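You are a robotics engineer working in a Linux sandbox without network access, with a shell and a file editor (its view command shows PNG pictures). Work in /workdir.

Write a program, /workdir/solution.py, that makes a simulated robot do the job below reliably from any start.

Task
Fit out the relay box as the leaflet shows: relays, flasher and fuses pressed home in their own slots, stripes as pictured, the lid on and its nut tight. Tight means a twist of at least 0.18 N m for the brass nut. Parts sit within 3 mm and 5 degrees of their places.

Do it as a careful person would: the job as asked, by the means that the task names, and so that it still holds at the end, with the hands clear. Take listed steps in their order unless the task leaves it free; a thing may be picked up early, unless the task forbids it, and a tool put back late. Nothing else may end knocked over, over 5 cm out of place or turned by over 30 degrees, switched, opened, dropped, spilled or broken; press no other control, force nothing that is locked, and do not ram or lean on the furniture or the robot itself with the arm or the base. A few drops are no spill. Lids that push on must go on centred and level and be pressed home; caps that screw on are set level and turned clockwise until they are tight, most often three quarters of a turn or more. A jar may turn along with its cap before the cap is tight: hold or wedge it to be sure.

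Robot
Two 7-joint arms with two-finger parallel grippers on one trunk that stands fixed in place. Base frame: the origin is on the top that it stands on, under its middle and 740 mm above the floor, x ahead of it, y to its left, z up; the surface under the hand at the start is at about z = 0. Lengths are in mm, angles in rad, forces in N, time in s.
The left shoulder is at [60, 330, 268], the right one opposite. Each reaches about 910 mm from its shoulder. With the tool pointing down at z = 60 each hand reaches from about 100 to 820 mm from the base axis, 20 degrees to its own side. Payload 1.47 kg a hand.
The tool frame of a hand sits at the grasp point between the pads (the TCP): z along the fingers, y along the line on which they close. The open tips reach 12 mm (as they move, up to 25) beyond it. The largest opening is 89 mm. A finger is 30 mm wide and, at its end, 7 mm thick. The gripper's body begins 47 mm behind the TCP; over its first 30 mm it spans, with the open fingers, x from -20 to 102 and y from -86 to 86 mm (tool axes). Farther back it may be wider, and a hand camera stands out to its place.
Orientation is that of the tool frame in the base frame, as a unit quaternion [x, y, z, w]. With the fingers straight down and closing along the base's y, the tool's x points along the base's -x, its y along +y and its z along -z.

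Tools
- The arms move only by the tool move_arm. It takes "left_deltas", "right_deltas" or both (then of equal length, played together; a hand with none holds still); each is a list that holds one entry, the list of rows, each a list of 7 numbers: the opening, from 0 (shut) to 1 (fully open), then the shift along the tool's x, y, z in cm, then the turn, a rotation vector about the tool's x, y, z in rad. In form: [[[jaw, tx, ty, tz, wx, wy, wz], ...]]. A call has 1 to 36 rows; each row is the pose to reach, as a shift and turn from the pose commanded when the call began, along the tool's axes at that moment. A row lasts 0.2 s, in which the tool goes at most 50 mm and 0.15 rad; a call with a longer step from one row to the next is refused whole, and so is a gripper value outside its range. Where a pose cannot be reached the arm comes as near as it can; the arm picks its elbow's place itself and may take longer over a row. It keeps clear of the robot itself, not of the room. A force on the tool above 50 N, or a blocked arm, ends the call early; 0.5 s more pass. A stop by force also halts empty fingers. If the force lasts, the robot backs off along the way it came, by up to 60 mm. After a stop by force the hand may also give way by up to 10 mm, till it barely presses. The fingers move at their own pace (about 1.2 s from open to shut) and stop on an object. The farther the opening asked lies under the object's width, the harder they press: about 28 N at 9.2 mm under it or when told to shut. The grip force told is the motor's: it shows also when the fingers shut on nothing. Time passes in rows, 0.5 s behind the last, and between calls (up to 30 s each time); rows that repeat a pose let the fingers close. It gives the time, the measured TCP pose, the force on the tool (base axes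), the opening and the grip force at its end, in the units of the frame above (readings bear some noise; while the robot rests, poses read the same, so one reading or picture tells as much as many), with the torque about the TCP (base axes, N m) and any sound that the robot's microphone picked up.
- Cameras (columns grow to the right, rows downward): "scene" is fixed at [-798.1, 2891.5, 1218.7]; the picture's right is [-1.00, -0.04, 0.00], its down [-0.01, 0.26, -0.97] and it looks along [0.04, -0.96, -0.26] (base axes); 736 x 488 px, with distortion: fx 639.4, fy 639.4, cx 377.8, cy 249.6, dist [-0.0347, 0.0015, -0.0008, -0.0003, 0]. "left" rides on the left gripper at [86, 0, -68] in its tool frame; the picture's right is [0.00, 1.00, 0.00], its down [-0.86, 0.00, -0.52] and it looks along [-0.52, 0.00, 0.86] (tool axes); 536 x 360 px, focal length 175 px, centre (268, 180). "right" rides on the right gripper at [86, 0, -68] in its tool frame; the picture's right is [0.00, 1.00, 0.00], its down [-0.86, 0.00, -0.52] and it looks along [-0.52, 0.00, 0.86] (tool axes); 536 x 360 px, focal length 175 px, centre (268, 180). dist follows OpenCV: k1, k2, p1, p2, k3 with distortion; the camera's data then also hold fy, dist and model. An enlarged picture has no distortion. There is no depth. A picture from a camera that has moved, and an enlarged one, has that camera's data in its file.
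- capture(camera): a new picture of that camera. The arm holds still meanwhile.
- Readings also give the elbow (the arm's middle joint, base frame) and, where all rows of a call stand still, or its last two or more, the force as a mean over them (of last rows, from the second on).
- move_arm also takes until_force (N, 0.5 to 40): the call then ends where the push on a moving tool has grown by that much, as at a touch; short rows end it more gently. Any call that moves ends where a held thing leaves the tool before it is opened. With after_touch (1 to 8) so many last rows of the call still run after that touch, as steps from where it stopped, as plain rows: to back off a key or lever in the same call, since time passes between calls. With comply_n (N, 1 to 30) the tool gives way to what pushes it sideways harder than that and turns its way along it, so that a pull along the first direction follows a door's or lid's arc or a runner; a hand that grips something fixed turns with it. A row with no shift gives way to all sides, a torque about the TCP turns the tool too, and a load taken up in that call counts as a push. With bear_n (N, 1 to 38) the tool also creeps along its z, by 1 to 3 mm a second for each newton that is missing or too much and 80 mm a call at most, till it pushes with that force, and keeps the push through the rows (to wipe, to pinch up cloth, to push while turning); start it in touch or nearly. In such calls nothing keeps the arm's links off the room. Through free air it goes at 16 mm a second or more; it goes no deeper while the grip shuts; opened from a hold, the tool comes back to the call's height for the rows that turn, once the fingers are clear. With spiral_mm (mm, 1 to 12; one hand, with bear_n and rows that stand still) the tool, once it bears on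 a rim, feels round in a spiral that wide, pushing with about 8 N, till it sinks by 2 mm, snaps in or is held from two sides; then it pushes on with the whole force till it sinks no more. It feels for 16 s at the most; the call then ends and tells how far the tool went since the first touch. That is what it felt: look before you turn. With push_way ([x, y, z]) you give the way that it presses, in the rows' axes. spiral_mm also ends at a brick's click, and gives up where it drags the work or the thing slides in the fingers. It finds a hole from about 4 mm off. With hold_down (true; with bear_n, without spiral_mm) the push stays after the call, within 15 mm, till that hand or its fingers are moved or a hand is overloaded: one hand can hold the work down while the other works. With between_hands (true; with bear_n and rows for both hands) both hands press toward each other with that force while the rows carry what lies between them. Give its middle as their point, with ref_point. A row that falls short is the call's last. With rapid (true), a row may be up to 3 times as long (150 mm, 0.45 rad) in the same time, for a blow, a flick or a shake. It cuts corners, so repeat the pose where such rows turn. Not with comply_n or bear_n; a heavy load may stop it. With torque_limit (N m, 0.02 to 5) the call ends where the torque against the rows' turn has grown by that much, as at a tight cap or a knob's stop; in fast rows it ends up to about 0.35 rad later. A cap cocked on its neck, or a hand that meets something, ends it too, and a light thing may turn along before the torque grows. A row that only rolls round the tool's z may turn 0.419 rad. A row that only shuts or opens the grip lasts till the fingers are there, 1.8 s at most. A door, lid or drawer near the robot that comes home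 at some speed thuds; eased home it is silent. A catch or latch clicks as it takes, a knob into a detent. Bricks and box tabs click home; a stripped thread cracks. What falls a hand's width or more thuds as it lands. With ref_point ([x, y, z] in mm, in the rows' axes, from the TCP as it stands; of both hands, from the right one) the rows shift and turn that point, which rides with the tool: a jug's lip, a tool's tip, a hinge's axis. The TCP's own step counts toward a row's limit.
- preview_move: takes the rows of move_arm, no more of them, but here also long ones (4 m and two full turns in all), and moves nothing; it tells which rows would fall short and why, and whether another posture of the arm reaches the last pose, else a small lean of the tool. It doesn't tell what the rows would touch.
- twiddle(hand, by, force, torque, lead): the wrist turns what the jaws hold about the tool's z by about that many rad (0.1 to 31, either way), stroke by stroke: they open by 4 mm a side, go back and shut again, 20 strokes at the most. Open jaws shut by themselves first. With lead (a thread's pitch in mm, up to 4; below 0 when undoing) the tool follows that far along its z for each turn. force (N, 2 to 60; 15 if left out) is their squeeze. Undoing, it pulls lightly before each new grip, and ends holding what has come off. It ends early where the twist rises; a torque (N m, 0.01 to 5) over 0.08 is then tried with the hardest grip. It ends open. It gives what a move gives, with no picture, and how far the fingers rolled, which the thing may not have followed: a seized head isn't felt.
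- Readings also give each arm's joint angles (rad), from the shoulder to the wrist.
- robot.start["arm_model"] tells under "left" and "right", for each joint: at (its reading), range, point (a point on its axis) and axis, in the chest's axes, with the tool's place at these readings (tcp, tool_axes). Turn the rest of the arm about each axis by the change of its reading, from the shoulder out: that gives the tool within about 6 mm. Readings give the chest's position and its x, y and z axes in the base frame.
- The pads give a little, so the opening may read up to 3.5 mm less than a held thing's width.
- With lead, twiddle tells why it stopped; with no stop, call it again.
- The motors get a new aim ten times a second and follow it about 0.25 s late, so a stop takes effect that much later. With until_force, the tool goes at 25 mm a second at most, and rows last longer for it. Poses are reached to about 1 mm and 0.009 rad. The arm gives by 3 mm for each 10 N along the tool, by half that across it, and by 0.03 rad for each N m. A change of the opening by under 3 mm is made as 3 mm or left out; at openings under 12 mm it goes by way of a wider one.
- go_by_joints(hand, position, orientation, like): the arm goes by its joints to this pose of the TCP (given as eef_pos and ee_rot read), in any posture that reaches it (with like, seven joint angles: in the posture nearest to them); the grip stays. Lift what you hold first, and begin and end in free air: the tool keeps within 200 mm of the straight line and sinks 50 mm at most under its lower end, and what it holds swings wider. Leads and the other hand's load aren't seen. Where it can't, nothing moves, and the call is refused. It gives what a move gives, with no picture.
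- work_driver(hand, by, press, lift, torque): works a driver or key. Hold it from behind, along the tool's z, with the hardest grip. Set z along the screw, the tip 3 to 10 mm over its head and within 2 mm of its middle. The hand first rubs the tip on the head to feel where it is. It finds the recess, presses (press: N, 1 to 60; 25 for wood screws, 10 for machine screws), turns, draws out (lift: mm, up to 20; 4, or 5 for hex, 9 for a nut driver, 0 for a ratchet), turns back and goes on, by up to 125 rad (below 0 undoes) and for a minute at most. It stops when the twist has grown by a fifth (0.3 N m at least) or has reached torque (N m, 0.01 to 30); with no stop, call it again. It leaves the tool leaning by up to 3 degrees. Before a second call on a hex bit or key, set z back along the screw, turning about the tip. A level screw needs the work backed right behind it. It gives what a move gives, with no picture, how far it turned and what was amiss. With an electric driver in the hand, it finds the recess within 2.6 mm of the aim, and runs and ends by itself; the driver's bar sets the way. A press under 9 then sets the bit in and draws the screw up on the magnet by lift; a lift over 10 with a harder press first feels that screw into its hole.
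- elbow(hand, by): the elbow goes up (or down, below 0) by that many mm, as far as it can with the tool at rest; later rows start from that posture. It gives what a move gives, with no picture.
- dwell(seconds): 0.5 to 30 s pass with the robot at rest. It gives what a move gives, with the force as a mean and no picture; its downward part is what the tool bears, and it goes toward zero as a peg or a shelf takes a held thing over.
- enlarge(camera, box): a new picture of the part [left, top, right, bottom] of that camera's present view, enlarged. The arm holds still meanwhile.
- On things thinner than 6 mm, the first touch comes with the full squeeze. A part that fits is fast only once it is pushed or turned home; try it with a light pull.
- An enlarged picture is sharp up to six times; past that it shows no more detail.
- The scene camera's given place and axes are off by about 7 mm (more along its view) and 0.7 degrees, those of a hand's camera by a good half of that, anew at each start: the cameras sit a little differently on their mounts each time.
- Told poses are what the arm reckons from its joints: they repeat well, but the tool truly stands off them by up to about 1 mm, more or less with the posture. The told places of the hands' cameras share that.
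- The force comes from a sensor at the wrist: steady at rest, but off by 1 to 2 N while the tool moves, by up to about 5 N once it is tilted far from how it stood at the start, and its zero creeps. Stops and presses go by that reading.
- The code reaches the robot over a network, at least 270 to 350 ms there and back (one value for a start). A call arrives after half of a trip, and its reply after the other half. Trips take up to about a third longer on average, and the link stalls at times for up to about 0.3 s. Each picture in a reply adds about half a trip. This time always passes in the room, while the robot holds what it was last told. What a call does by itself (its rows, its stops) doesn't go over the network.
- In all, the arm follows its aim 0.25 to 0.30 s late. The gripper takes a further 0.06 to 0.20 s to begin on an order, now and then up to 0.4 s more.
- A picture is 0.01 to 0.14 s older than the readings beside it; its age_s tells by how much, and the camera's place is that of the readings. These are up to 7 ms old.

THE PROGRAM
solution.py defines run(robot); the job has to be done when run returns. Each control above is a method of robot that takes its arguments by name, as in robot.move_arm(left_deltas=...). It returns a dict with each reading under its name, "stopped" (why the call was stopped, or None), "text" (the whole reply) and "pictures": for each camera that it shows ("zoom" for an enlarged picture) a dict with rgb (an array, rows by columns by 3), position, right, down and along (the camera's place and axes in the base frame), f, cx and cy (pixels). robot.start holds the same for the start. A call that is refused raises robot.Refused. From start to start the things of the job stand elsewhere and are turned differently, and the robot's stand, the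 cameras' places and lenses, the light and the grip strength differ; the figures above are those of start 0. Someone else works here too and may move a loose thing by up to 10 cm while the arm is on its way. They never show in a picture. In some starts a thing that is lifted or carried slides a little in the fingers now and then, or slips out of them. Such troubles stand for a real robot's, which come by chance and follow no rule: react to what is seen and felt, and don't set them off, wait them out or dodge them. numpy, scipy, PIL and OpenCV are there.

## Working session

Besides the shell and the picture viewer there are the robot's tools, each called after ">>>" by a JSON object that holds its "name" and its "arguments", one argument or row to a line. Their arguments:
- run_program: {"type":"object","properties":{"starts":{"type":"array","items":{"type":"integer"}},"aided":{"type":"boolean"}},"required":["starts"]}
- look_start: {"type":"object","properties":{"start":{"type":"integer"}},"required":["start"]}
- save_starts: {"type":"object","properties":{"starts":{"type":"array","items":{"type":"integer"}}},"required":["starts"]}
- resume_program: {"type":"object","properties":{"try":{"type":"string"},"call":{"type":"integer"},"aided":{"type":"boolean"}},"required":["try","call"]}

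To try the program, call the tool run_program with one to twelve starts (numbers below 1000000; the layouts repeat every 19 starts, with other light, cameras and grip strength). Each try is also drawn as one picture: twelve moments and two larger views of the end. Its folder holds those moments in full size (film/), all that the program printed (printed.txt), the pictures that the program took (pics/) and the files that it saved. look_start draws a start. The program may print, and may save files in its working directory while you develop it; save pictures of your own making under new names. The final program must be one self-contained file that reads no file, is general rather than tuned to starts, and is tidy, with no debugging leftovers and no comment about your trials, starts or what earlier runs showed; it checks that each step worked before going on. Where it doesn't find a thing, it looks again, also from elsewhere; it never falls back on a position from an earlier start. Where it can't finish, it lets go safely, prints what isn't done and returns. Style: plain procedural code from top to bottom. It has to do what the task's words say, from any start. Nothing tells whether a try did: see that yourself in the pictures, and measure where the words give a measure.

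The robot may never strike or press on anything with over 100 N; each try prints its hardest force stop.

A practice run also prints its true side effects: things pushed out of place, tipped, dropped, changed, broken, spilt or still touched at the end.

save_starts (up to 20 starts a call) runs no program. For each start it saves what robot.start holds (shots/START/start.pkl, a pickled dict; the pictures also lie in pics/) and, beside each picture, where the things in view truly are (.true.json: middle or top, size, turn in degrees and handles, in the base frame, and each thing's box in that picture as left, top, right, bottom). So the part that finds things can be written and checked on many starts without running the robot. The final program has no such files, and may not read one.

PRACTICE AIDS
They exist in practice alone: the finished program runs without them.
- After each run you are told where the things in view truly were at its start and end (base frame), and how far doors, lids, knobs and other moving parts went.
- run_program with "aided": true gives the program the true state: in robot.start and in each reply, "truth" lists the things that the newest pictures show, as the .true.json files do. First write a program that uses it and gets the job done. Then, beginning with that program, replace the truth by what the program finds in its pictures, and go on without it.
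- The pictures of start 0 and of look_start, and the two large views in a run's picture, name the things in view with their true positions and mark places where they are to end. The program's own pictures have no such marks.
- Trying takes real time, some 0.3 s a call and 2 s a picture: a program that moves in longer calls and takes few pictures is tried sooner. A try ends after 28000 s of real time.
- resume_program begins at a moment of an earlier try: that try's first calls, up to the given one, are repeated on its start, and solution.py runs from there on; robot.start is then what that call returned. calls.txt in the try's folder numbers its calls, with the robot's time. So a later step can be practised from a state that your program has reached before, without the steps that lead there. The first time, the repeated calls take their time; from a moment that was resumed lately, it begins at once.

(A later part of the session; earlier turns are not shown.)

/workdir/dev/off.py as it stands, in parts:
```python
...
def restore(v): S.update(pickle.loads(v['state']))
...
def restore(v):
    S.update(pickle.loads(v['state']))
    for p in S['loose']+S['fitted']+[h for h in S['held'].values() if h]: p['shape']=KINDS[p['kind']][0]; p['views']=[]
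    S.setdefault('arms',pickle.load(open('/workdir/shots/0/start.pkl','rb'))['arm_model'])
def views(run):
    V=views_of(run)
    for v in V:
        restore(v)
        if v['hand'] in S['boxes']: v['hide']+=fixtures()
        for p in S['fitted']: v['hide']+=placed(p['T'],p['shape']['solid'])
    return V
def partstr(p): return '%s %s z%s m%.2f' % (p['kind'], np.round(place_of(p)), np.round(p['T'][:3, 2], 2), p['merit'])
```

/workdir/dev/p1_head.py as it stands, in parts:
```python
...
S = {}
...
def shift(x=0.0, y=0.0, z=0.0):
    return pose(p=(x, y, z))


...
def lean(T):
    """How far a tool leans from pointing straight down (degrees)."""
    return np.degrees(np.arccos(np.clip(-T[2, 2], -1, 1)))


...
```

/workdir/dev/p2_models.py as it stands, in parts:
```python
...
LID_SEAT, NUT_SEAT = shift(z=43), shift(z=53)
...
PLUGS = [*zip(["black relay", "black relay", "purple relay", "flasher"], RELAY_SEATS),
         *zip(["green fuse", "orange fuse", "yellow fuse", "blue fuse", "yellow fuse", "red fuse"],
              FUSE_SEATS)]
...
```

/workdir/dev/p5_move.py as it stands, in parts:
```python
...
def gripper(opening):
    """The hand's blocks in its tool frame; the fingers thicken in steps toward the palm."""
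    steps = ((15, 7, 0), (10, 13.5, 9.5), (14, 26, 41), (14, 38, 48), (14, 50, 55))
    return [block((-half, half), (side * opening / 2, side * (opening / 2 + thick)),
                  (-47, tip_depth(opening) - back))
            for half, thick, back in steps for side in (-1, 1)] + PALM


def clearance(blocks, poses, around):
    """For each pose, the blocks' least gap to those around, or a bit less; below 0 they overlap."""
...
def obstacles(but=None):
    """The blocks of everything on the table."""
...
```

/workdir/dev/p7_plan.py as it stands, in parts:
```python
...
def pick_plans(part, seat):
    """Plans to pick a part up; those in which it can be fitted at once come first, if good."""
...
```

>>> {"name": "run_program", "arguments": {
  "starts": [19,22,24,25,28,29],
  "aided": true
}}

```text
start 19: the program ran to its end; ended at 1452 s after 812 calls; force stops 0; side effects: none; picture: runs/017_start19/film.png
truly, at the start (base frame, mm): clear lid middle [357.0, -295.0, 43.0], turned -86.0 degrees; blade fuse middle [307.0, 266.0, 17.0], turned 77.0 degrees; blade fuse middle [314.0, 324.0, 17.0], turned 77.0 degrees; blade fuse middle [237.0, 100.0, 35.0], turned -90.0 degrees; blade fuse middle [426.0, 304.0, 17.0], turned -108.0 degrees; blade fuse middle [236.0, -12.0, 17.0], turned -70.0 degrees; blade fuse middle [300.0, 198.0, 17.0], turned -81.0 degrees; lamp relay middle [362.0, 275.0, 38.0], turned -90.0 degrees; lamp relay middle [362.0, 107.0, 38.0], turned 0.0 degrees; horn relay middle [362.0, 219.0, 38.0], turned -180.0 degrees; flasher can middle [362.0, 163.0, 41.0], turned -90.0 degrees; brass nut middle [201.0, -338.0, 20.0], turned 150.0 degrees; relay box middle [347.0, -50.0, 69.0], turned -90.0 degrees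; wiring leaflet middle [580.0, -15.0, 133.0], turned -92.0 degrees; wiring board middle [312.0, -50.0, 15.0], turned -90.0 degrees; ignition coil box middle [302.0, 425.0, 28.0], turned -84.0 degrees
truly, at the end (base frame, mm): clear lid middle [349.0, -49.0, 80.0], turned -90.0 degrees; blade fuse middle [326.0, 22.0, 63.0], turned 90.0 degrees; blade fuse middle [326.0, -7.0, 63.0], turned -90.0 degrees; blade fuse middle [325.0, -94.0, 63.0], turned -90.0 degrees; blade fuse middle [326.0, -65.0, 63.0], turned 90.0 degrees; blade fuse middle [326.0, -36.0, 63.0], turned 90.0 degrees; blade fuse middle [326.0, -123.0, 63.0], turned -90.0 degrees; lamp relay middle [377.0, 19.0, 66.0], turned -90.0 degrees; lamp relay middle [377.0, -27.0, 66.0], turned -90.0 degrees; horn relay middle [377.0, -73.0, 66.0], turned -90.0 degrees; flasher can middle [377.0, -119.0, 69.0], turned -91.0 degrees; brass nut middle [348.0, -50.0, 119.0], turned -163.0 degrees; red tape gun middle [315.0, -525.0, 29.0], turned 0.0 degrees; ignition coil box middle [302.0, 425.0, 28.0], turned -84.0 degrees; brake cylinder middle [202.0, 420.0, 23.0], turned -102.0 degrees
red fuse: the red fuse slipped out of the fingers
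The relay box is fitted out.

start 22: the program ran to its end; ended at 1048 s after 635 calls; force stops 0; side effects: none; picture: runs/017_start22/film.png
truly, at the start (base frame, mm): clear lid middle [358.0, -231.0, 43.0], turned 64.0 degrees; blade fuse middle [296.0, 296.0, 17.0], turned 59.0 degrees; blade fuse middle [428.0, 343.0, 17.0], turned -70.0 degrees; blade fuse middle [292.0, 358.0, 17.0], turned 88.0 degrees; blade fuse middle [420.0, 277.0, 17.0], turned -26.0 degrees; blade fuse middle [247.0, 160.0, 17.0], turned -131.0 degrees; blade fuse middle [237.0, 236.0, 35.0], turned -90.0 degrees; lamp relay middle [362.0, 375.0, 38.0], turned -90.0 degrees; lamp relay middle [362.0, 207.0, 38.0], turned 0.0 degrees; horn relay middle [362.0, 319.0, 38.0], turned -180.0 degrees; flasher can middle [362.0, 263.0, 41.0], turned -90.0 degrees; brass nut middle [167.0, -32.0, 12.0], turned 24.0 degrees; wiring leaflet middle [567.0, 152.0, 133.0], turned -89.0 degrees; relay box middle [347.0, 50.0, 69.0], turned -90.0 degrees; wiring board middle [312.0, 50.0, 15.0], turned -90.0 degrees; ignition coil box middle [302.0, 525.0, 28.0], turned -84.0 degrees
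truly, at the end (base frame, mm): clear lid middle [358.0, -231.0, 43.0], turned 64.0 degrees; blade fuse middle [326.0, 123.0, 63.0], turned 90.0 degrees; blade fuse middle [326.0, 94.0, 63.0], turned 90.0 degrees; blade fuse middle [326.0, 65.0, 63.0], turned 90.0 degrees; blade fuse middle [326.0, 36.0, 63.0], turned 90.0 degrees; blade fuse middle [248.0, 160.0, 17.0], turned -119.0 degrees; blade fuse middle [237.0, 236.0, 35.0], turned -90.0 degrees; lamp relay middle [377.0, 119.0, 66.0], turned -90.0 degrees; lamp relay middle [377.0, 73.0, 66.0], turned -91.0 degrees; horn relay middle [377.0, 27.0, 66.0], turned -90.0 degrees; flasher can middle [377.0, -19.0, 69.0], turned -90.0 degrees; brass nut middle [167.0, -31.0, 10.0], turned 22.0 degrees; ignition coil box middle [302.0, 525.0, 28.0], turned -84.0 degrees; red tape gun middle [315.0, -425.0, 29.0], turned 0.0 degrees; brake cylinder middle [202.0, 520.0, 23.0], turned -102.0 degrees
yellow fuse: the fingers missed the yellow fuse
yellow fuse: the fingers missed the yellow fuse
yellow fuse: the fingers missed the yellow fuse
yellow fuse: the fingers missed the yellow fuse
yellow fuse: there is no way to get at the yellow fuse
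yellow fuse: there is no way to get at the yellow fuse
yellow fuse: there is no way to get at the yellow fuse
yellow fuse: there is no way to get at the yellow fuse
Stopped, as the yellow fuse could not be fitted. Not done: yellow fuse, red fuse, lid, nut.

start 24: the program ran to its end; ended at 3719 s after 1640 calls; force stops 0; side effects: none; picture: runs/017_start24/film.png
truly, at the start (base frame, mm): clear lid middle [307.0, -263.0, 43.0], turned -90.0 degrees; blade fuse middle [406.0, 350.0, 10.0], turned 0.0 degrees; blade fuse middle [355.0, 351.0, 17.0], turned -53.0 degrees; blade fuse middle [239.0, 223.0, 17.0], turned -117.0 degrees; blade fuse middle [269.0, 312.0, 17.0], turned 50.0 degrees; blade fuse middle [188.0, 111.0, 17.0], turned -58.0 degrees; blade fuse middle [193.0, 64.0, 17.0], turned 133.0 degrees; lamp relay middle [312.0, 325.0, 38.0], turned -90.0 degrees; lamp relay middle [312.0, 157.0, 38.0], turned 0.0 degrees; horn relay middle [312.0, 269.0, 38.0], turned -180.0 degrees; flasher can middle [312.0, 213.0, 41.0], turned -90.0 degrees; brass nut middle [154.0, -126.0, 20.0], turned -117.0 degrees; wiring leaflet middle [525.0, -39.0, 133.0], turned -91.0 degrees; relay box middle [297.0, 0.0, 69.0], turned -90.0 degrees; wiring board middle [262.0, 0.0, 15.0], turned -90.0 degrees; ignition coil box middle [252.0, 475.0, 28.0], turned -84.0 degrees
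truly, at the end (base frame, mm): clear lid middle [431.0, -136.0, 61.0], turned -90.0 degrees; blade fuse middle [276.0, 73.0, 63.0], turned 90.0 degrees; blade fuse middle [276.0, 44.0, 63.0], turned 90.0 degrees; blade fuse middle [276.0, 15.0, 63.0], turned 90.0 degrees; blade fuse middle [276.0, -14.0, 63.0], turned 90.0 degrees; blade fuse middle [276.0, -43.0, 63.0], turned 90.0 degrees; blade fuse middle [276.0, -72.0, 63.0], turned 90.0 degrees; lamp relay middle [327.0, 69.0, 66.0], turned -90.0 degrees; lamp relay middle [327.0, 23.0, 66.0], turned -90.0 degrees; horn relay middle [327.0, -23.0, 66.0], turned -91.0 degrees; flasher can middle [327.0, -69.0, 69.0], turned -90.0 degrees; brass nut middle [154.0, -126.0, 20.0], turned -117.0 degrees; red tape gun middle [265.0, -475.0, 29.0], turned 0.0 degrees; ignition coil box middle [252.0, 475.0, 28.0], turned -84.0 degrees; brake cylinder middle [152.0, 470.0, 23.0], turned -102.0 degrees
green fuse: the fingers missed the green fuse
lid: the lid slipped out of the fingers
lid: the lid is nowhere to be seen
lid: the lid is nowhere to be seen
lid: the lid is nowhere to be seen
lid: the lid is nowhere to be seen
lid: the lid is nowhere to be seen
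lid: the fingers missed the lid
lid: the lid is nowhere to be seen
Stopped, as the lid could not be fitted. Not done: lid, nut.

start 25: the program ran to its end; ended at 2516 s after 1412 calls; force stops 0; side effects: none; picture: runs/017_start25/film.png
truly, at the start (base frame, mm): clear lid middle [272.0, -341.0, 43.0], turned -80.0 degrees; blade fuse middle [266.0, 228.0, 17.0], turned 161.0 degrees; blade fuse middle [233.0, 288.0, 17.0], turned -59.0 degrees; blade fuse middle [188.0, -17.0, 17.0], turned 30.0 degrees; blade fuse middle [196.0, -84.0, 17.0], turned -95.0 degrees; blade fuse middle [270.0, 185.0, 17.0], turned -63.0 degrees; blade fuse middle [385.0, 232.0, 17.0], turned -15.0 degrees; lamp relay middle [312.0, 275.0, 38.0], turned -90.0 degrees; lamp relay middle [312.0, 107.0, 38.0], turned 0.0 degrees; horn relay middle [312.0, 219.0, 38.0], turned -180.0 degrees; flasher can middle [312.0, 163.0, 41.0], turned -90.0 degrees; wiring leaflet middle [522.0, -68.0, 133.0], turned -88.0 degrees; relay box middle [297.0, -50.0, 69.0], turned -90.0 degrees; wiring board middle [262.0, -50.0, 15.0], turned -90.0 degrees; ignition coil box middle [252.0, 425.0, 28.0], turned -84.0 degrees; disc sander plug middle [750.0, 92.0, 200.0], turned 180.0 degrees
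truly, at the end (base frame, mm): clear lid middle [299.0, -50.0, 80.0], turned -90.0 degrees; blade fuse middle [276.0, 22.0, 63.0], turned 90.0 degrees; blade fuse middle [276.0, -7.0, 63.0], turned -90.0 degrees; blade fuse middle [276.0, -36.0, 63.0], turned 90.0 degrees; blade fuse middle [276.0, -65.0, 63.0], turned -90.0 degrees; blade fuse middle [276.0, -94.0, 63.0], turned -90.0 degrees; blade fuse middle [276.0, -123.0, 63.0], turned 90.0 degrees; lamp relay middle [327.0, 19.0, 66.0], turned -90.0 degrees; lamp relay middle [327.0, -27.0, 66.0], turned -90.0 degrees; horn relay middle [327.0, -73.0, 66.0], turned -90.0 degrees; flasher can middle [327.0, -119.0, 69.0], turned -90.0 degrees; brass nut middle [152.0, -329.0, 20.0], turned 98.0 degrees; red tape gun middle [265.0, -525.0, 29.0], turned 0.0 degrees; ignition coil box middle [252.0, 425.0, 28.0], turned -84.0 degrees; brake cylinder middle [152.0, 420.0, 23.0], turned -102.0 degrees
nut: there is no way to get at the nut
nut: the fingers missed the nut
nut: there is no way to get at the nut
nut: the fingers missed the nut
nut: there is no way to get at the nut
nut: the nut is nowhere to be seen
nut: the nut is nowhere to be seen
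nut: the nut is nowhere to be seen
Stopped, as the nut could not be fitted. Not done: nut.

start 28: the program ran to its end; ended at 4769 s after 2287 calls; force stops 0; side effects: none; picture: runs/017_start28/film.png
truly, at the start (base frame, mm): clear lid middle [277.0, -331.0, 43.0], turned -4.0 degrees; blade fuse middle [199.0, -31.0, 17.0], turned 1.0 degrees; blade fuse middle [265.0, 286.0, 17.0], turned 70.0 degrees; blade fuse middle [287.0, 372.0, 17.0], turned 97.0 degrees; blade fuse middle [187.0, 294.0, 35.0], turned -90.0 degrees; blade fuse middle [248.0, 329.0, 17.0], turned -67.0 degrees; blade fuse middle [369.0, 361.0, 17.0], turned 72.0 degrees; lamp relay middle [312.0, 325.0, 38.0], turned -90.0 degrees; lamp relay middle [312.0, 157.0, 38.0], turned 0.0 degrees; horn relay middle [312.0, 269.0, 38.0], turned 180.0 degrees; flasher can middle [312.0, 213.0, 41.0], turned -90.0 degrees; brass nut middle [113.0, 23.0, 13.0], turned -88.0 degrees; wiring leaflet middle [513.0, 4.0, 133.0], turned -91.0 degrees; disc sander plug middle [750.0, 142.0, 200.0], turned 180.0 degrees; relay box middle [297.0, 0.0, 69.0], turned -90.0 degrees; ignition coil box middle [252.0, 475.0, 28.0], turned -84.0 degrees
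truly, at the end (base frame, mm): clear lid middle [299.0, 1.0, 80.0], turned 90.0 degrees; blade fuse middle [276.0, 72.0, 63.0], turned 90.0 degrees; blade fuse middle [276.0, 43.0, 63.0], turned 90.0 degrees; blade fuse middle [276.0, -44.0, 63.0], turned -90.0 degrees; blade fuse middle [276.0, -15.0, 63.0], turned -90.0 degrees; blade fuse middle [276.0, 14.0, 63.0], turned 90.0 degrees; blade fuse middle [276.0, -73.0, 63.0], turned -90.0 degrees; lamp relay middle [327.0, 69.0, 66.0], turned -91.0 degrees; lamp relay middle [327.0, 23.0, 66.0], turned -90.0 degrees; horn relay middle [327.0, -23.0, 66.0], turned -89.0 degrees; flasher can middle [327.0, -69.0, 69.0], turned -88.0 degrees; brass nut middle [64.0, 10.0, 8.0], turned -15.0 degrees; red tape gun middle [265.0, -475.0, 29.0], turned 0.0 degrees; ignition coil box middle [252.0, 475.0, 28.0], turned -84.0 degrees; brake cylinder middle [152.0, 470.0, 23.0], turned -102.0 degrees
orange fuse: the orange fuse is not where it was
nut: the nut slipped out of the fingers
nut: the nut is nowhere to be seen
nut: the nut is nowhere to be seen
nut: the nut is nowhere to be seen
nut: the nut is nowhere to be seen
nut: the nut is nowhere to be seen
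nut: the nut is nowhere to be seen
nut: the nut is nowhere to be seen
Stopped, as the nut could not be fitted. Not done: nut.

start 29: the program ran to its end; ended at 1807 s after 975 calls; force stops 1, the hardest at 69 N; side effects: none; picture: runs/017_start29/film.png
truly, at the start (base frame, mm): clear lid middle [294.0, -192.0, 43.0], turned 97.0 degrees; blade fuse middle [402.0, 412.0, 14.0], turned 0.0 degrees; blade fuse middle [270.0, 272.0, 17.0], turned 60.0 degrees; blade fuse middle [355.0, 295.0, 17.0], turned 58.0 degrees; blade fuse middle [239.0, 406.0, 17.0], turned -34.0 degrees; blade fuse middle [252.0, 319.0, 17.0], turned -44.0 degrees; blade fuse middle [406.0, 303.0, 14.0], turned -14.0 degrees; lamp relay middle [312.0, 375.0, 38.0], turned -90.0 degrees; lamp relay middle [312.0, 207.0, 38.0], turned 0.0 degrees; horn relay middle [312.0, 319.0, 38.0], turned -180.0 degrees; flasher can middle [312.0, 263.0, 41.0], turned -90.0 degrees; wiring leaflet middle [516.0, 19.0, 133.0], turned -90.0 degrees; relay box middle [297.0, 50.0, 69.0], turned -90.0 degrees; wiring board middle [262.0, 50.0, 15.0], turned -90.0 degrees; ignition coil box middle [252.0, 525.0, 28.0], turned -84.0 degrees; disc sander plug middle [750.0, 192.0, 200.0], turned 180.0 degrees
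truly, at the end (base frame, mm): clear lid middle [299.0, 51.0, 80.0], turned 90.0 degrees; blade fuse middle [276.0, 123.0, 63.0], turned 90.0 degrees; blade fuse middle [276.0, 94.0, 63.0], turned 90.0 degrees; blade fuse middle [276.0, 7.0, 63.0], turned 90.0 degrees; blade fuse middle [276.0, 36.0, 63.0], turned -90.0 degrees; blade fuse middle [276.0, 65.0, 63.0], turned 90.0 degrees; blade fuse middle [276.0, -22.0, 63.0], turned 90.0 degrees; lamp relay middle [327.0, 119.0, 66.0], turned -90.0 degrees; lamp relay middle [327.0, 73.0, 66.0], turned -90.0 degrees; horn relay middle [327.0, 27.0, 66.0], turned -90.0 degrees; flasher can middle [327.0, -19.0, 69.0], turned -90.0 degrees; brass nut middle [298.0, 50.0, 119.0], turned 28.0 degrees; ignition coil box middle [252.0, 525.0, 28.0], turned -84.0 degrees; red tape gun middle [265.0, -425.0, 29.0], turned 0.0 degrees; brake cylinder middle [152.0, 520.0, 23.0], turned -102.0 degrees
green fuse: the fingers missed the green fuse
The relay box is fitted out.
```

```bash
cd /workdir; grep -n '\*' runs/017_start22/notes.txt | sed -e 's/  */ /g' | cut -c1-170 | tail -42
```

```text
336:[410 #246] *top 0.0 snaps 4
337:[410 #246] *STEP green fuse [-22. 72.5 0. ]
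350:[421 #253] *examine green fuse [296. 291. 15.] -> green fuse [296. 290. 16.] z[ 0.03 -1. -0. ] m0.85 6.2s
357:[441 #260] *picked green fuse l pass cost 3.1 w29 gap2.5 [295.9 307.6 36.2] l0 c-89
409:[498 #303] *inserted snaps 5
422:[513 #315] *top 0.8 snaps 5
423:[513 #315] *STEP orange fuse [-22. 43.5 0. ]
436:[528 #324] *examine orange fuse [430. 350. 16.] -> orange fuse [430. 349. 16.] z[ 0.3 0.95 -0. ] m0.97 5.7s
443:[547 #331] *picked orange fuse l pass cost 2.7 w29 gap2.5 [424.3 332.3 37.1] l0 c73
496:[609 #375] *inserted snaps 6
507:[621 #385] *top 0.7 snaps 6
508:[621 #385] *STEP yellow fuse [-22. 14.5 0. ]
520:[633 #393] *examine yellow fuse [296. 354. 18.] -> yellow fuse [296. 353. 16.] z[ 0.61 -0.79 0. ] m0.92 5.7s
527:[651 #400] *picked yellow fuse l lay cost 3.4 w29 gap4.5 [301.8 345.3 37.5] l0 c128
540:[675 #414] *examine yellow fuse [197. 105. 17.] -> yellow fuse [197. 105. 16.] z[-0.87 -0.5 -0. ] m0.99 1.2s
547:[690 #421] *picked yellow fuse l pass cost 2.3 w29 gap4.5 [212.5 113.5 38. ] l0 c-150
597:[745 #462] *inserted snaps 7
608:[758 #472] *top 0.9 snaps 7
609:[758 #472] *STEP blue fuse [-22. -14.5 0. ]
624:[773 #481] *examine blue fuse [416. 281. 16.] -> blue fuse [416. 281. 16.] z[-0.71 0.7 -0. ] m0.82 8.2s
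631:[795 #488] *picked blue fuse l pass cost 2.4 w29 gap4.5 [429.3 268.3 37.7] l0 c-45
684:[861 #532] *inserted snaps 8
695:[874 #542] *top 1.0 snaps 8
696:[874 #542] *STEP yellow fuse [-22. -43.5 0. ]
706:[888 #550] *examine yellow fuse [252. 162. 19.] -> yellow fuse [254. 162. 16.] z[ 0.93 0.36 -0. ] m0.99 4.6s
712:[902 #556] *TROUBLE in pick_up the fingers missed the yellow fuse
722:[914 #564] *examine yellow fuse [254. 162. 16.] -> yellow fuse [254. 162. 16.] z[ 0.93 0.36 -0. ] m0.93 3.6s
728:[927 #570] *TROUBLE in pick_up the fingers missed the yellow fuse
742:[942 #579] *examine yellow fuse [254. 162. 16.] -> yellow fuse [254. 162. 16.] z[ 0.93 0.36 -0. ] m0.98 6.8s
748:[959 #585] *TROUBLE in pick_up the fingers missed the yellow fuse
758:[970 #593] *examine yellow fuse [254. 162. 16.] -> yellow fuse [254. 162. 17.] z[ 0.93 0.36 -0. ] m0.97 4.0s
764:[983 #599] *TROUBLE in pick_up the fingers missed the yellow fuse
774:[994 #607] *examine yellow fuse [254. 162. 16.] -> yellow fuse [254. 162. 16.] z[ 0.93 0.36 -0. ] m0.96 3.7s
775:[994 #607] *TROUBLE in pick_up there is no way to get at the yellow fuse
784:[1009 #615] *examine yellow fuse [254. 162. 16.] -> yellow fuse [253. 163. 16.] z[ 0.93 0.36 -0. ] m0.97 2.4s
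785:[1009 #615] *TROUBLE in pick_up there is no way to get at the yellow fuse
795:[1026 #624] *examine yellow fuse [253. 163. 16.] -> yellow fuse [254. 162. 16.] z[ 0.93 0.36 -0. ] m0.98 2.3s
796:[1026 #624] *TROUBLE in pick_up there is no way to get at the yellow fuse
806:[1039 #632] *examine yellow fuse [254. 162. 16.] -> yellow fuse [254. 162. 16.] z[ 0.93 0.36 -0. ] m0.99 3.6s
807:[1039 #632] *TROUBLE in pick_up there is no way to get at the yellow fuse
808:[1039 #632] *TROUBLE in persist the yellow fuse could not be fitted
811:[1047 #635] *END 276 MB cpu 165
```

```bash
cd /workdir && sed -n '706,765p' runs/017_start22/notes.txt | sed -e 's/  */ /g' | grep -v 'locate\|close_views' | cut -c1-190; cat dev/sheet.py; cat dev/rect.py | head -30
```

```text
[888 #550] *examine yellow fuse [252. 162. 19.] -> yellow fuse [254. 162. 16.] z[ 0.93 0.36 -0. ] m0.99 4.6s
[896 #552] mv8 l [247.6 158.5 91.8] l0 c111 F [-0.4, -0.2, 0.6] w 39.2 g 0.0 q 0.3 -0.6 0.5 2.9 0.4 0.8 -0.8 
[896 #553] pic 112 l pick_up
[900 #554] mv12 l [248.2 158.1 41.5] l0 c111 F [-0.1, 0.8, 0.7] w 39.2 g 0.2 q 0.3 -0.3 0.6 3.0 0.4 0.5 -0.7 {'until_force': 6} stopped in row 12 (left hand): the force on the tool changed b
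[901 #555] mv1 l [248.5 157.8 42.9] l0 c111 F [-0.1, -0.2, -0.1] w 39.2 g 0.0 q 0.3 -0.4 0.6 3.0 0.4 0.5 -0.7 
[902 #556] mv1 l [248.3 158. 42.7] l0 c111 F [-0.2, 0.0, 0.2] w 39.2 g 0.2 q 0.3 -0.4 0.6 3.0 0.4 0.5 -0.7 
[902 #556] *TROUBLE in pick_up the fingers missed the yellow fuse
[903 #557] mv2 l [248.1 157.7 92.8] l0 c111 F [0.2, -0.2, 0.5] w 39.2 g 0.1 q 0.3 -0.6 0.5 2.9 0.4 0.8 -0.8 
[908 #559] mv15 l [321.5 519.3 338.6] l1 c-150 F [0.0, -0.4, 0.3] w 15.2 g 0.1 q -0.6 -0.5 -0.0 2.2 -0.0 1.5 -0.1 
[911 #561] mv9 l [187.9 200.9 167.3] l1 c150 F [0.0, -0.5, 0.5] w 60.5 g 0.0 q 0.2 -1.3 0.5 3.0 0.5 1.4 -0.2 
[914 #563] mv2 l [262.2 157.3 169.6] l0 c150 F [-0.7, -0.3, 0.5] w 60.5 g 0.1 q -0.0 -0.9 0.7 2.8 0.5 1.2 -0.3 
[914 #564] *examine yellow fuse [254. 162. 16.] -> yellow fuse [254. 162. 16.] z[ 0.93 0.36 -0. ] m0.93 3.6s
[921 #566] mv8 l [248.3 158.5 93.2] l0 c111 F [-0.3, -0.2, 0.2] w 39.2 g 0.2 q 0.2 -0.6 0.7 2.9 0.5 0.8 -0.9 
[921 #567] pic 115 l pick_up
[925 #568] mv12 l [249.2 158.5 41.8] l0 c111 F [-0.7, 0.8, 1.1] w 39.2 g 0.3 q 0.1 -0.4 0.8 3.0 0.6 0.5 -0.8 {'until_force': 6} stopped in row 12 (left hand): the force on the tool changed b
[926 #569] mv1 l [249.2 158.6 42. ] l0 c111 F [-0.8, 0.7, 1.1] w 39.2 g 0.1 q 0.1 -0.4 0.8 3.0 0.6 0.5 -0.8 
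[927 #570] mv1 l [249.2 158.6 42. ] l0 c111 F [-0.5, 0.4, 1.1] w 39.2 g 0.1 q 0.1 -0.4 0.8 3.0 0.6 0.5 -0.8 
[927 #570] *TROUBLE in pick_up the fingers missed the yellow fuse
[929 #571] mv2 l [249.9 156.8 92.5] l0 c111 F [-0.1, -0.7, 0.0] w 39.2 g 0.1 q 0.2 -0.6 0.7 2.9 0.5 0.8 -0.8 
[934 #573] mv15 l [317.9 521.3 339.3] l0 c-150 F [-0.4, -0.7, 0.7] w 15.2 g 0.1 q -0.8 -0.5 0.1 2.2 0.0 1.5 -0.2 
[935 #574] go_by_joints l [320.8 519.6 339.4] l0 c-150 F [0.0, -0.1, 0.4] w 15.2 g 0.0 q -0.4 -0.5 -0.2 2.2 -0.1 1.5 -0.0 {'hand': 'left', 'position': [320.0, 520.0, 340.0], 'like': [-0.35, 
[939 #576] mv9 l [188.8 199.6 168.9] l0 c150 F [0.1, 0.2, 0.8] w 60.1 g 0.0 q 0.4 -1.2 0.4 3.0 0.4 1.4 -0.1 
[942 #578] mv2 l [261.1 158.6 168.4] l0 c150 F [-0.1, -0.5, 0.5] w 60.1 g 0.0 q 0.2 -0.8 0.5 2.8 0.4 1.1 -0.1 
[942 #579] *examine yellow fuse [254. 162. 16.] -> yellow fuse [254. 162. 16.] z[ 0.93 0.36 -0. ] m0.98 6.8s
[953 #581] mv8 l [249.2 156.8 92. ] l0 c112 F [0.0, -0.5, 0.7] w 38.7 g 0.2 q 0.4 -0.6 0.4 2.9 0.3 0.7 -0.7 
[953 #582] pic 118 l pick_up
[957 #583] mv12 l [249.2 158.4 42.2] l0 c111 F [-0.2, -0.3, 0.6] w 38.7 g 0.2 q 0.4 -0.3 0.5 3.0 0.3 0.5 -0.7 {'until_force': 6} stopped in row 12 (left hand): the force on the tool changed 
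[958 #584] mv1 l [249.2 158.4 43. ] l0 c111 F [0.1, -0.3, 0.5] w 38.7 g 0.0 q 0.4 -0.3 0.5 3.0 0.3 0.5 -0.7 
[959 #585] mv1 l [249.3 158.3 43. ] l0 c111 F [0.1, -0.3, 0.4] w 38.7 g 0.0 q 0.4 -0.3 0.5 3.0 0.3 0.5 -0.7 
[959 #585] *TROUBLE in pick_up the fingers missed the yellow fuse
[960 #586] mv2 l [248.5 158.3 92.4] l0 c111 F [-0.1, -0.7, 0.4] w 38.7 g 0.0 q 0.4 -0.6 0.4 3.0 0.3 0.7 -0.7 
[964 #588] mv15 l [319.6 520.3 340.5] l0 c-150 F [-0.4, -0.7, 0.4] w 14.7 g 0.0 q -0.5 -0.5 -0.1 2.2 -0.0 1.5 -0.1 
[968 #590] mv9 l [187.3 200.4 167.3] l1 c150 F [-0.1, -0.2, 0.6] w 59.6 g 0.1 q 0.3 -1.3 0.5 3.0 0.5 1.4 -0.2 
[970 #592] mv2 l [263.3 155.9 168.8] l1 c150 F [-0.2, -0.4, 0.1] w 59.6 g 0.0 q 0.1 -0.8 0.6 2.8 0.5 1.1 -0.2 
[970 #593] *examine yellow fuse [254. 162. 16.] -> yellow fuse [254. 162. 17.] z[ 0.93 0.36 -0. ] m0.97 4.0s
[977 #595] mv8 l [248.4 159.1 91.7] l0 c112 F [-0.4, 0.0, 0.3] w 39.6 g 0.1 q 0.3 -0.6 0.6 3.0 0.5 0.8 -0.8 
[977 #596] pic 121 l pick_up
[981 #597] mv11 l [248.4 158.5 41.5] l0 c111 F [-1.0, 0.5, 1.3] w 39.6 g 0.1 q 0.2 -0.4 0.6 3.0 0.5 0.5 -0.8 {'until_force': 6} stopped in row 11 (left hand): the force on the tool changed b
[982 #598] mv1 l [248.8 158. 42.9] l0 c111 F [-0.2, -0.5, 0.5] w 39.6 g 0.1 q 0.2 -0.4 0.6 3.0 0.5 0.5 -0.8 
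[983 #599] mv1 l [248.6 158.2 42.7] l0 c111 F [-0.2, -0.4, 0.6] w 39.6 g 0.0 q 0.2 -0.4 0.6 3.0 0.5 0.5 -0.8 
[983 #599] *TROUBLE in pick_up the fingers missed the yellow fuse
[984 #600] mv2 l [248. 157.9 91.9] l0 c111 F [-0.2, -0.4, 0.3] w 39.6 g 0.0 q 0.3 -0.6 0.6 3.0 0.4 0.8 -0.8 
import sys,pickle,cv2,numpy as np,glob
d=sorted(glob.glob('/workdir/runs/'+sys.argv[1]+('' if 'start' in sys.argv[1] else '*')))[-1]
sys.path.insert(0,'/workdir/dev');from rect import load;L=load(sys.argv[1])
sel=sys.argv[2] if len(sys.argv)>2 else ':'
idx=eval('list(range(len(L)))['+sel+']') if ':' in sel else [int(x) for x in sel.split(',')]
cols=int(sys.argv[3]) if len(sys.argv)>3 else 3
sc=float(sys.argv[4]) if len(sys.argv)>4 else 1
ims=[]
for i in idx:
    im=cv2.resize(L[i]['rgb'][...,::-1],(int(536*sc),int(360*sc)),interpolation=cv2.INTER_CUBIC if sc>1 else cv2.INTER_AREA).copy()
    cv2.putText(im,f"{i} {L[i]['name']}",(4,14),0,.5,(0,255,255),1);ims.append(im)
while len(ims)%cols: ims.append(ims[0]*0)
cv2.imwrite('/workdir/v/a.png',np.vstack([np.hstack(ims[i:i+cols]) for i in range(0,len(ims),cols)]))
print(len(L))
import pickle,cv2,numpy as np,glob
def load(n):
    f=open(sorted(glob.glob('/workdir/runs/'+n+('' if 'start' in n else '*')))[-1]+'/log.pkl','rb'); L=[]
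    while True:
        try: p=pickle.load(f)
        except Exception: return L
        L+=p if isinstance(p,list) else [p]
def rect(p,o,u,v,ur,vr,s,grid=10):
    U,V=np.meshgrid(np.arange(ur[0],ur[1],1/s),np.arange(vr[0],vr[1],1/s))
    P=np.array(o)+U[...,None]*np.array(u)+V[...,None]*np.array(v)-p['position']
    z=P@p['along'];x=P@p['right']/z*p['f']+p['cx']-.5;y=P@p['down']/z*p['f']+p['cy']-.5
    im=cv2.remap(p['rgb'],x.astype('f4'),y.astype('f4'),cv2.INTER_CUBIC)[...,::-1].copy()
    if grid:
        im2=im.copy()
        for a in range(int(np.ceil(ur[0]/grid))*grid,int(ur[1]),grid):
            X=int(round((a-ur[0])*s));cv2.line(im2,(X,0),(X,im.shape[0]),(0,255,0),1);cv2.putText(im2,str(a),(X+2,12),0,.4,(0,255,255),1)
        for a in range(int(np.ceil(vr[0]/grid))*grid,int(vr[1]),grid):
            X=int(round((a-vr[0])*s));cv2.line(im2,(0,X),(im.shape[1],X),(0,255,0),1);cv2.putText(im2,str(a),(2,X-2),0,.4,(0,255,255),1)
        im=cv2.addWeighted(im,.5,im2,.5,0)
    return im
def gam(im,g=.5): return (255*(im/255.)**g).astype('u1')
```

```bash
cd /workdir && python3 dev/sheet.py 017_start22 110,111,112,121 2 1.5
```

```text
130
```

View /workdir/v/a.png

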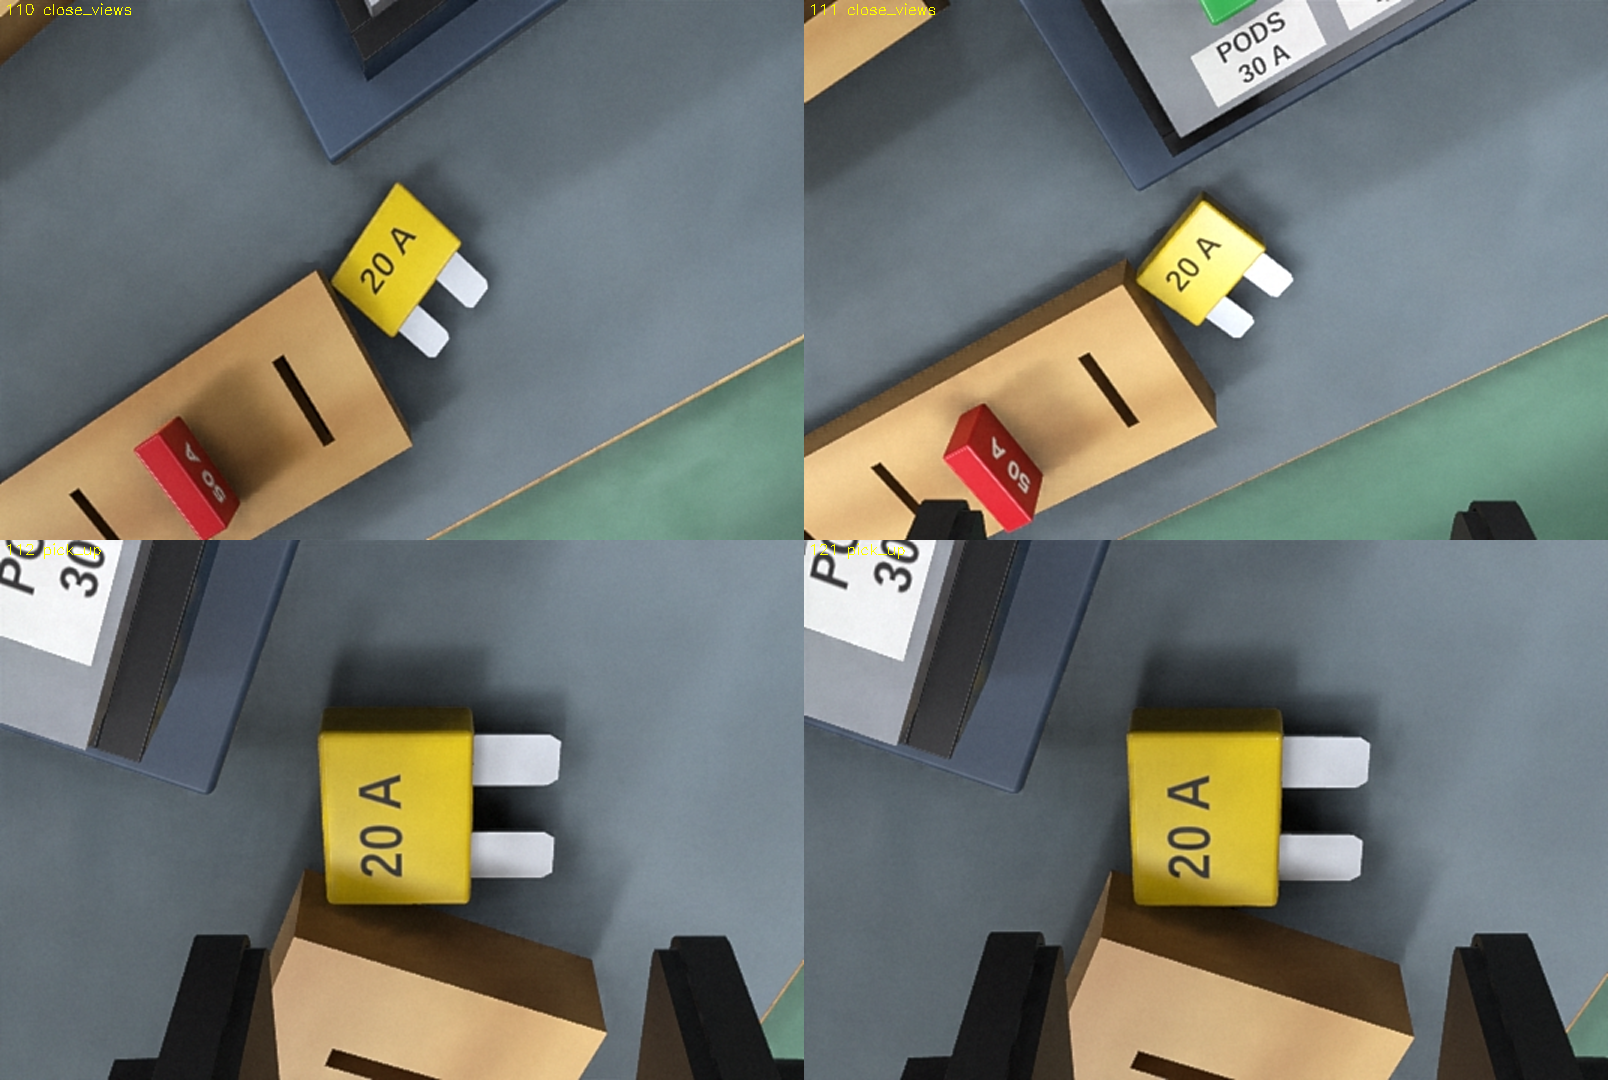

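```bash
cd /workdir && cat > dev/t13.py <<'EOF'
exec(open('/workdir/dev/off.py').read())
def toolstr(T): return '%s l%.0f c%.0f' % (np.round(T[:3, 3], 1), lean(T), np.degrees(np.arctan2(-T[1, 0], -T[0, 0])))
V=views(sys.argv[1]); v=V[int(sys.argv[2])]; restore(v); kind=sys.argv[3]
S['missed']=[]
part=[p for p in S['loose'] if p['kind']==kind][-1]; print(partstr(part))
seat=dict(PLUGS+[('nut',NUT_SEAT),('lid',LID_SEAT)])[kind]
for p in list(pick_plans(part,seat))[:24]:
    T=part['T']@p['grip']; ob=obstacles(but=part); g=gripper(p['width']+2*p['gap'])
    C=np.array([[clearance([b],[shift(z=2.3)@T],[o])[0] for o in ob] for b in g]); C[:,:2]=99
    k=np.argsort(C.ravel())[:3]
    print('%.1f'%p['cost'],p['hand'][0],p['then'],p['width'],p['gap'],toolstr(T),[(*map(int,np.unravel_index(i,C.shape)),round(float(C.ravel()[i]),1)) for i in k])
EOF
python3 dev/t13.py 017_start22 112 'yellow fuse'
```

```text
yellow fuse [254. 162.  16.] z[ 0.93  0.36 -0.  ] m0.99
6.1 l lay 34.3 2.5 [248.4 158.   37.1] l0 c111 [(0, 4, 0.7), (0, 2, 0.8), (2, 4, 3.1)]
6.6 l lay 34.3 2.5 [248.4 158.   37.1] l0 c-69 [(1, 4, 0.7), (1, 2, 0.8), (3, 4, 3.1)]
7.3 r lay 34.3 2.5 [248.4 158.   37.1] l0 c-69 [(1, 4, 0.7), (1, 2, 0.8), (3, 4, 3.1)]
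7.5 r lay 34.3 2.5 [248.4 158.   37.1] l0 c111 [(0, 4, 0.7), (0, 2, 0.8), (2, 4, 3.1)]
8.7 r lay 34.3 2.5 [247.6 160.1  41. ] l30 c-69 [(1, 4, 2.6), (1, 2, 3.3), (1, 5, 6.9)]
8.9 r lay 34.3 2.5 [247.6 160.1  41. ] l30 c111 [(0, 4, 2.6), (0, 2, 3.3), (0, 5, 6.9)]
12.5 l lay 34.3 2.5 [249.9 154.2  40.2] l15 c111 [(0, 4, -0.5), (2, 5, 5.2), (2, 4, 5.7)]
12.9 r lay 34.3 2.5 [249.9 154.2  40.2] l15 c-69 [(1, 4, -0.5), (3, 5, 5.2), (3, 4, 5.7)]
12.9 l lay 34.3 2.5 [247.6 160.1  41. ] l30 c111 [(0, 4, 2.6), (0, 2, 3.3), (0, 5, 6.9)]
13.0 l lay 34.3 2.5 [249.9 154.2  40.2] l15 c-69 [(1, 4, -0.5), (3, 5, 5.2), (3, 4, 5.7)]
13.1 r lay 34.3 2.5 [249.9 154.2  40.2] l15 c111 [(0, 4, -0.5), (2, 5, 5.2), (2, 4, 5.7)]
13.5 l lay 34.3 2.5 [247.6 160.1  41. ] l30 c-69 [(1, 4, 2.6), (1, 2, 3.3), (1, 5, 6.9)]
16.0 r lay 34.3 4.5 [245.3 166.   40.1] l45 c111 [(0, 2, -0.3), (0, 4, 2.7), (2, 2, 3.8)]
22.0 l lay 34.3 4.5 [245.3 166.   40.1] l45 c111 [(0, 2, -0.3), (0, 4, 2.7), (2, 2, 3.8)]
332.2 r lay 34.3 4.5 [245.3 166.   40.1] l45 c-69 [(11, 2, -6.3), (1, 2, -0.3), (1, 4, 2.7)]
338.9 l lay 34.3 4.5 [245.3 166.   40.1] l45 c-69 [(11, 2, -6.3), (1, 2, -0.3), (1, 4, 2.7)]
```

```bash
cd /workdir && for s in 24 25 28 29 19; do echo == $s; grep -n 'TROUBLE\|STEP nut\|STEP lid\|examine nut\|examine lid\|picked nut\|picked lid\|above 50\|blocked\|END' runs/017_start$s/notes.txt | sed -e 's/  */ /g' | cut -c1-150 | head -24; done
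```

```text
== 24
359:[462 #264] *TROUBLE in pick_up the fingers missed the green fuse
935:[1250 #746] *STEP lid [ 0. 0. 43.]
947:[1262 #753] *examine lid [ 308. -263. 68.] -> lid [ 307. -262. 66.] z[-0.01 -0.02 1. ] m0.71 7.4s
954:[1282 #760] *picked lid r fit cost 0.7 w40 gap4.5 [ 306.5 -263. 86.4] l1 c-90
956:[1285 #762] *TROUBLE in hover the lid slipped out of the fingers
966:[1296 #769] *examine lid [ 389. -112. 21.] -> None 5.8s
1009:[1395 #802] *examine lid [253. -80. 63.] -> None 7.8s
1019:[1416 #810] *examine lid [271. 7. 63.] -> None 4.7s
1029:[1427 #815] *examine lid [252. -22. 71.] -> None 8.9s
1047:[1466 #828] *examine lid [271. -7. 63.] -> None 4.9s
1060:[1477 #833] *examine lid [253. 80. 76.] -> None 9.3s
1080:[1517 #846] *examine lid [336. 43. 63.] -> None 6.4s
1106:[1570 #865] *examine lid [335. 8. 63.] -> None 7.4s
1126:[1612 #881] *TROUBLE in fit_lid the lid is nowhere to be seen
1151:[1663 #897] *examine lid [253. 77. 69.] -> None 9.6s
1169:[1709 #912] *examine lid [ 419. -215. 62.] -> None 3.9s
1191:[1750 #928] *examine lid [252. 4. 70.] -> None 7.2s
1201:[1762 #933] *examine lid [272. -24. 67.] -> None 5.6s
1223:[1796 #946] *examine lid [271. -7. 63.] -> None 8.8s
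1232:[1810 #951] *examine lid [329. 45. 63.] -> None 5.2s
1252:[1848 #964] *examine lid [333. -3. 72.] -> None 5.7s
1274:[1896 #982] *examine lid [ 418. -201. 72.] -> None 4.4s
1294:[1933 #998] *TROUBLE in fit_lid the lid is nowhere to be seen
1324:[2017 #1024] *examine lid [ 415. -215. 68.] -> None 4.3s
== 25
906:[1239 #719] *STEP lid [ 0. 0. 43.]
919:[1249 #726] *examine lid [ 271. -344. 56.] -> lid [ 272. -341. 69.] z[-0. 0. 1.] m0.68 7.9s
926:[1269 #733] *picked lid r fit cost 0.8 w40 gap4.5 [ 271.6 -341.1 89.1] l0 c100
983:[1334 #779] *STEP nut [ 0. 0. 53.]
990:[1344 #786] *examine nut [ 161. -343. 20.] -> nut [ 161. -343. 20.] z[ 0. -0. 1.] m0.64 2.6s
1040:[1378 #836] *TROUBLE in pick_up there is no way to get at the nut
1046:[1395 #841] *examine nut [ 161. -343. 20.] -> nut [ 160. -343. 20.] z[ 0. -0. 1.] m0.63 2.5s
1056:[1431 #851] *TROUBLE in pick_up the fingers missed the nut
1064:[1444 #859] *examine nut [ 160. -343. 19.] -> nut [ 159. -326. 22.] z[0.5 0.35 0.79] m0.66 2.0s
1143:[1464 #938] *TROUBLE in pick_up there is no way to get at the nut
1151:[1495 #943] *examine nut [ 159. -326. 22.] -> nut [ 159. -326. 22.] z[0.52 0.37 0.77] m0.69 3.6s
1196:[1539 #989] *TROUBLE in pick_up the fingers missed the nut
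1204:[1553 #997] *examine nut [ 159. -326. 22.] -> nut [ 151. -329. 20.] z[-0. -0. 1.] m0.64 2.2s
1206:[1578 #999] *TROUBLE in pick_up there is no way to get at the nut
1207:[1578 #999] *examine nut [ 151. -329. 20.] -> None 0.1s
1219:[1583 #1004] *examine nut [285. 188. 24.] -> None 9.6s
1232:[1597 #1009] *examine nut [313. 163. 42.] -> None 11.0s
1254:[1634 #1022] *examine nut [251. 491. 10.] -> None 8.5s
1273:[1648 #1027] *examine nut [252. 456. 9.] -> None 15.8s
1282:[1670 #1032] *examine nut [213. 261. 42.] -> None 6.2s
1293:[1681 #1037] *examine nut [314. 144. 38.] -> None 7.6s
1306:[1708 #1049] *examine nut [ 152. -328. 20.] -> None 0.1s
1318:[1720 #1059] *examine nut [ 151. -328. 20.] -> None 0.1s
1340:[1738 #1072] *examine nut [250. 501. 7.] -> None 7.3s
== 28
457:[570 #335] *TROUBLE in pick_up the orange fuse is not where it was
951:[1229 #746] *STEP lid [ 0. 0. 43.]
964:[1239 #753] *examine lid [ 275. -332. 62.] -> lid [ 276. -331. 69.] z[ 0. -0. 1.] m0.81 6.8s
971:[1256 #760] *picked lid r fit cost 0.6 w40 gap4.5 [ 275.9 -330.9 89. ] l0 c176
1034:[1321 #812] *STEP nut [ 0. 0. 53.]
1043:[1335 #820] *examine nut [113. 21. 13.] -> nut [113. 21. 12.] z[-1. -0.04 -0. ] m0.73 3.9s
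1051:[1355 #828] *TROUBLE in pick_up the nut slipped out of the fingers
1061:[1370 #837] *examine nut [112. 21. 9.] -> nut [65. 9. 7.] z[-0. -0. -1.] m0.68 3.6s
1064:[1382 #840] *examine nut [65. 9. 7.] -> None 0.1s
1075:[1388 #845] *examine nut [315. 211. 37.] -> None 8.9s
1098:[1425 #858] *examine nut [251. 541. 11.] -> None 9.3s
1119:[1440 #863] *examine nut [255. 476. 8.] -> None 19.3s
1130:[1466 #868] *examine nut [314. 193. 39.] -> None 7.3s
1149:[1479 #873] *examine nut [253. 506. 11.] -> None 16.8s
1160:[1502 #878] *examine nut [313. 141. 39.] -> None 7.9s
1170:[1515 #883] *examine nut [295. 330. 42.] -> None 7.0s
1181:[1529 #888] *examine nut [213. 293. 42.] -> None 9.0s
1189:[1542 #893] *examine nut [214. 330. 42.] -> None 4.5s
1200:[1551 #898] *examine nut [328. 317. 42.] -> None 8.7s
1225:[1598 #921] *examine nut [66. 11. 7.] -> None 0.1s
1235:[1603 #926] *examine nut [249. 550. 7.] -> None 5.9s
1249:[1614 #931] *examine nut [252. 514. 10.] -> None 10.0s
1261:[1630 #936] *examine nut [300. 333. 41.] -> None 8.7s
1274:[1653 #948] *examine nut [64. 10. 8.] -> None 0.1s
== 29
353:[453 #262] *TROUBLE in pick_up the fingers missed the green fuse
1008:[1400 #832] *STEP lid [ 0. 0. 43.]
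1024:[1416 #841] *examine lid [ 295. -193. 69.] -> lid [ 295. -193. 69.] z[-0. 0. 1.] m0.70 8.9s
1031:[1438 #848] *picked lid r fit cost 0.7 w40 gap4.5 [ 294.9 -192.9 89. ] l0 c-82
1097:[1512 #903] *STEP nut [ 0. 0. 53.]
1105:[1528 #911] *examine nut [ 81. -166. 9.] -> nut [ 84. -166. 7.] z[-0. -0. 1.] m0.76 2.1s
1112:[1558 #918] *picked nut r lay cost 3.0 w27 gap4.5 [ 81.5 -167.6 31.1] l15 c36
1126:[1586 #932] *examine nut [ 156. -129. 20.] -> nut [ 156. -130. 19.] z[-0. 0. 1.] m0.72 3.0s
1133:[1601 #939] *picked nut r fit cost 0.3 w27 gap4.5 [ 156.5 -129.8 39.1] l0 c-118
1178:[1807 #975] *END 279 MB cpu 203
== 19
763:[965 #611] *TROUBLE in set_down the red fuse slipped out of the fingers
849:[1068 #681] *STEP lid [ 0. 0. 43.]
861:[1078 #688] *examine lid [ 359. -295. 60.] -> lid [ 358. -295. 69.] z[0. 0. 1.] m0.67 6.7s
868:[1097 #695] *picked lid r fit cost 0.8 w40 gap4.5 [ 358.4 -295.2 89.2] l0 c94
927:[1162 #743] *STEP nut [ 0. 0. 53.]
938:[1172 #750] *examine nut [ 199. -340. 20.] -> nut [ 202. -338. 20.] z[ 0. -0. 1.] m0.73 6.6s
945:[1209 #757] *picked nut r lay cost 3.0 w27 gap4.5 [ 199.7 -337.7 43.3] l15 c178
958:[1228 #770] *examine nut [ 298. -350. 20.] -> nut [ 297. -349. 19.] z[-0. -0. 1.] m0.69 3.3s
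965:[1243 #777] *picked nut r fit cost 0.2 w27 gap4.5 [ 297.4 -349.4 39.1] l0 c-176
1009:[1452 #812] *END 282 MB cpu 176
```

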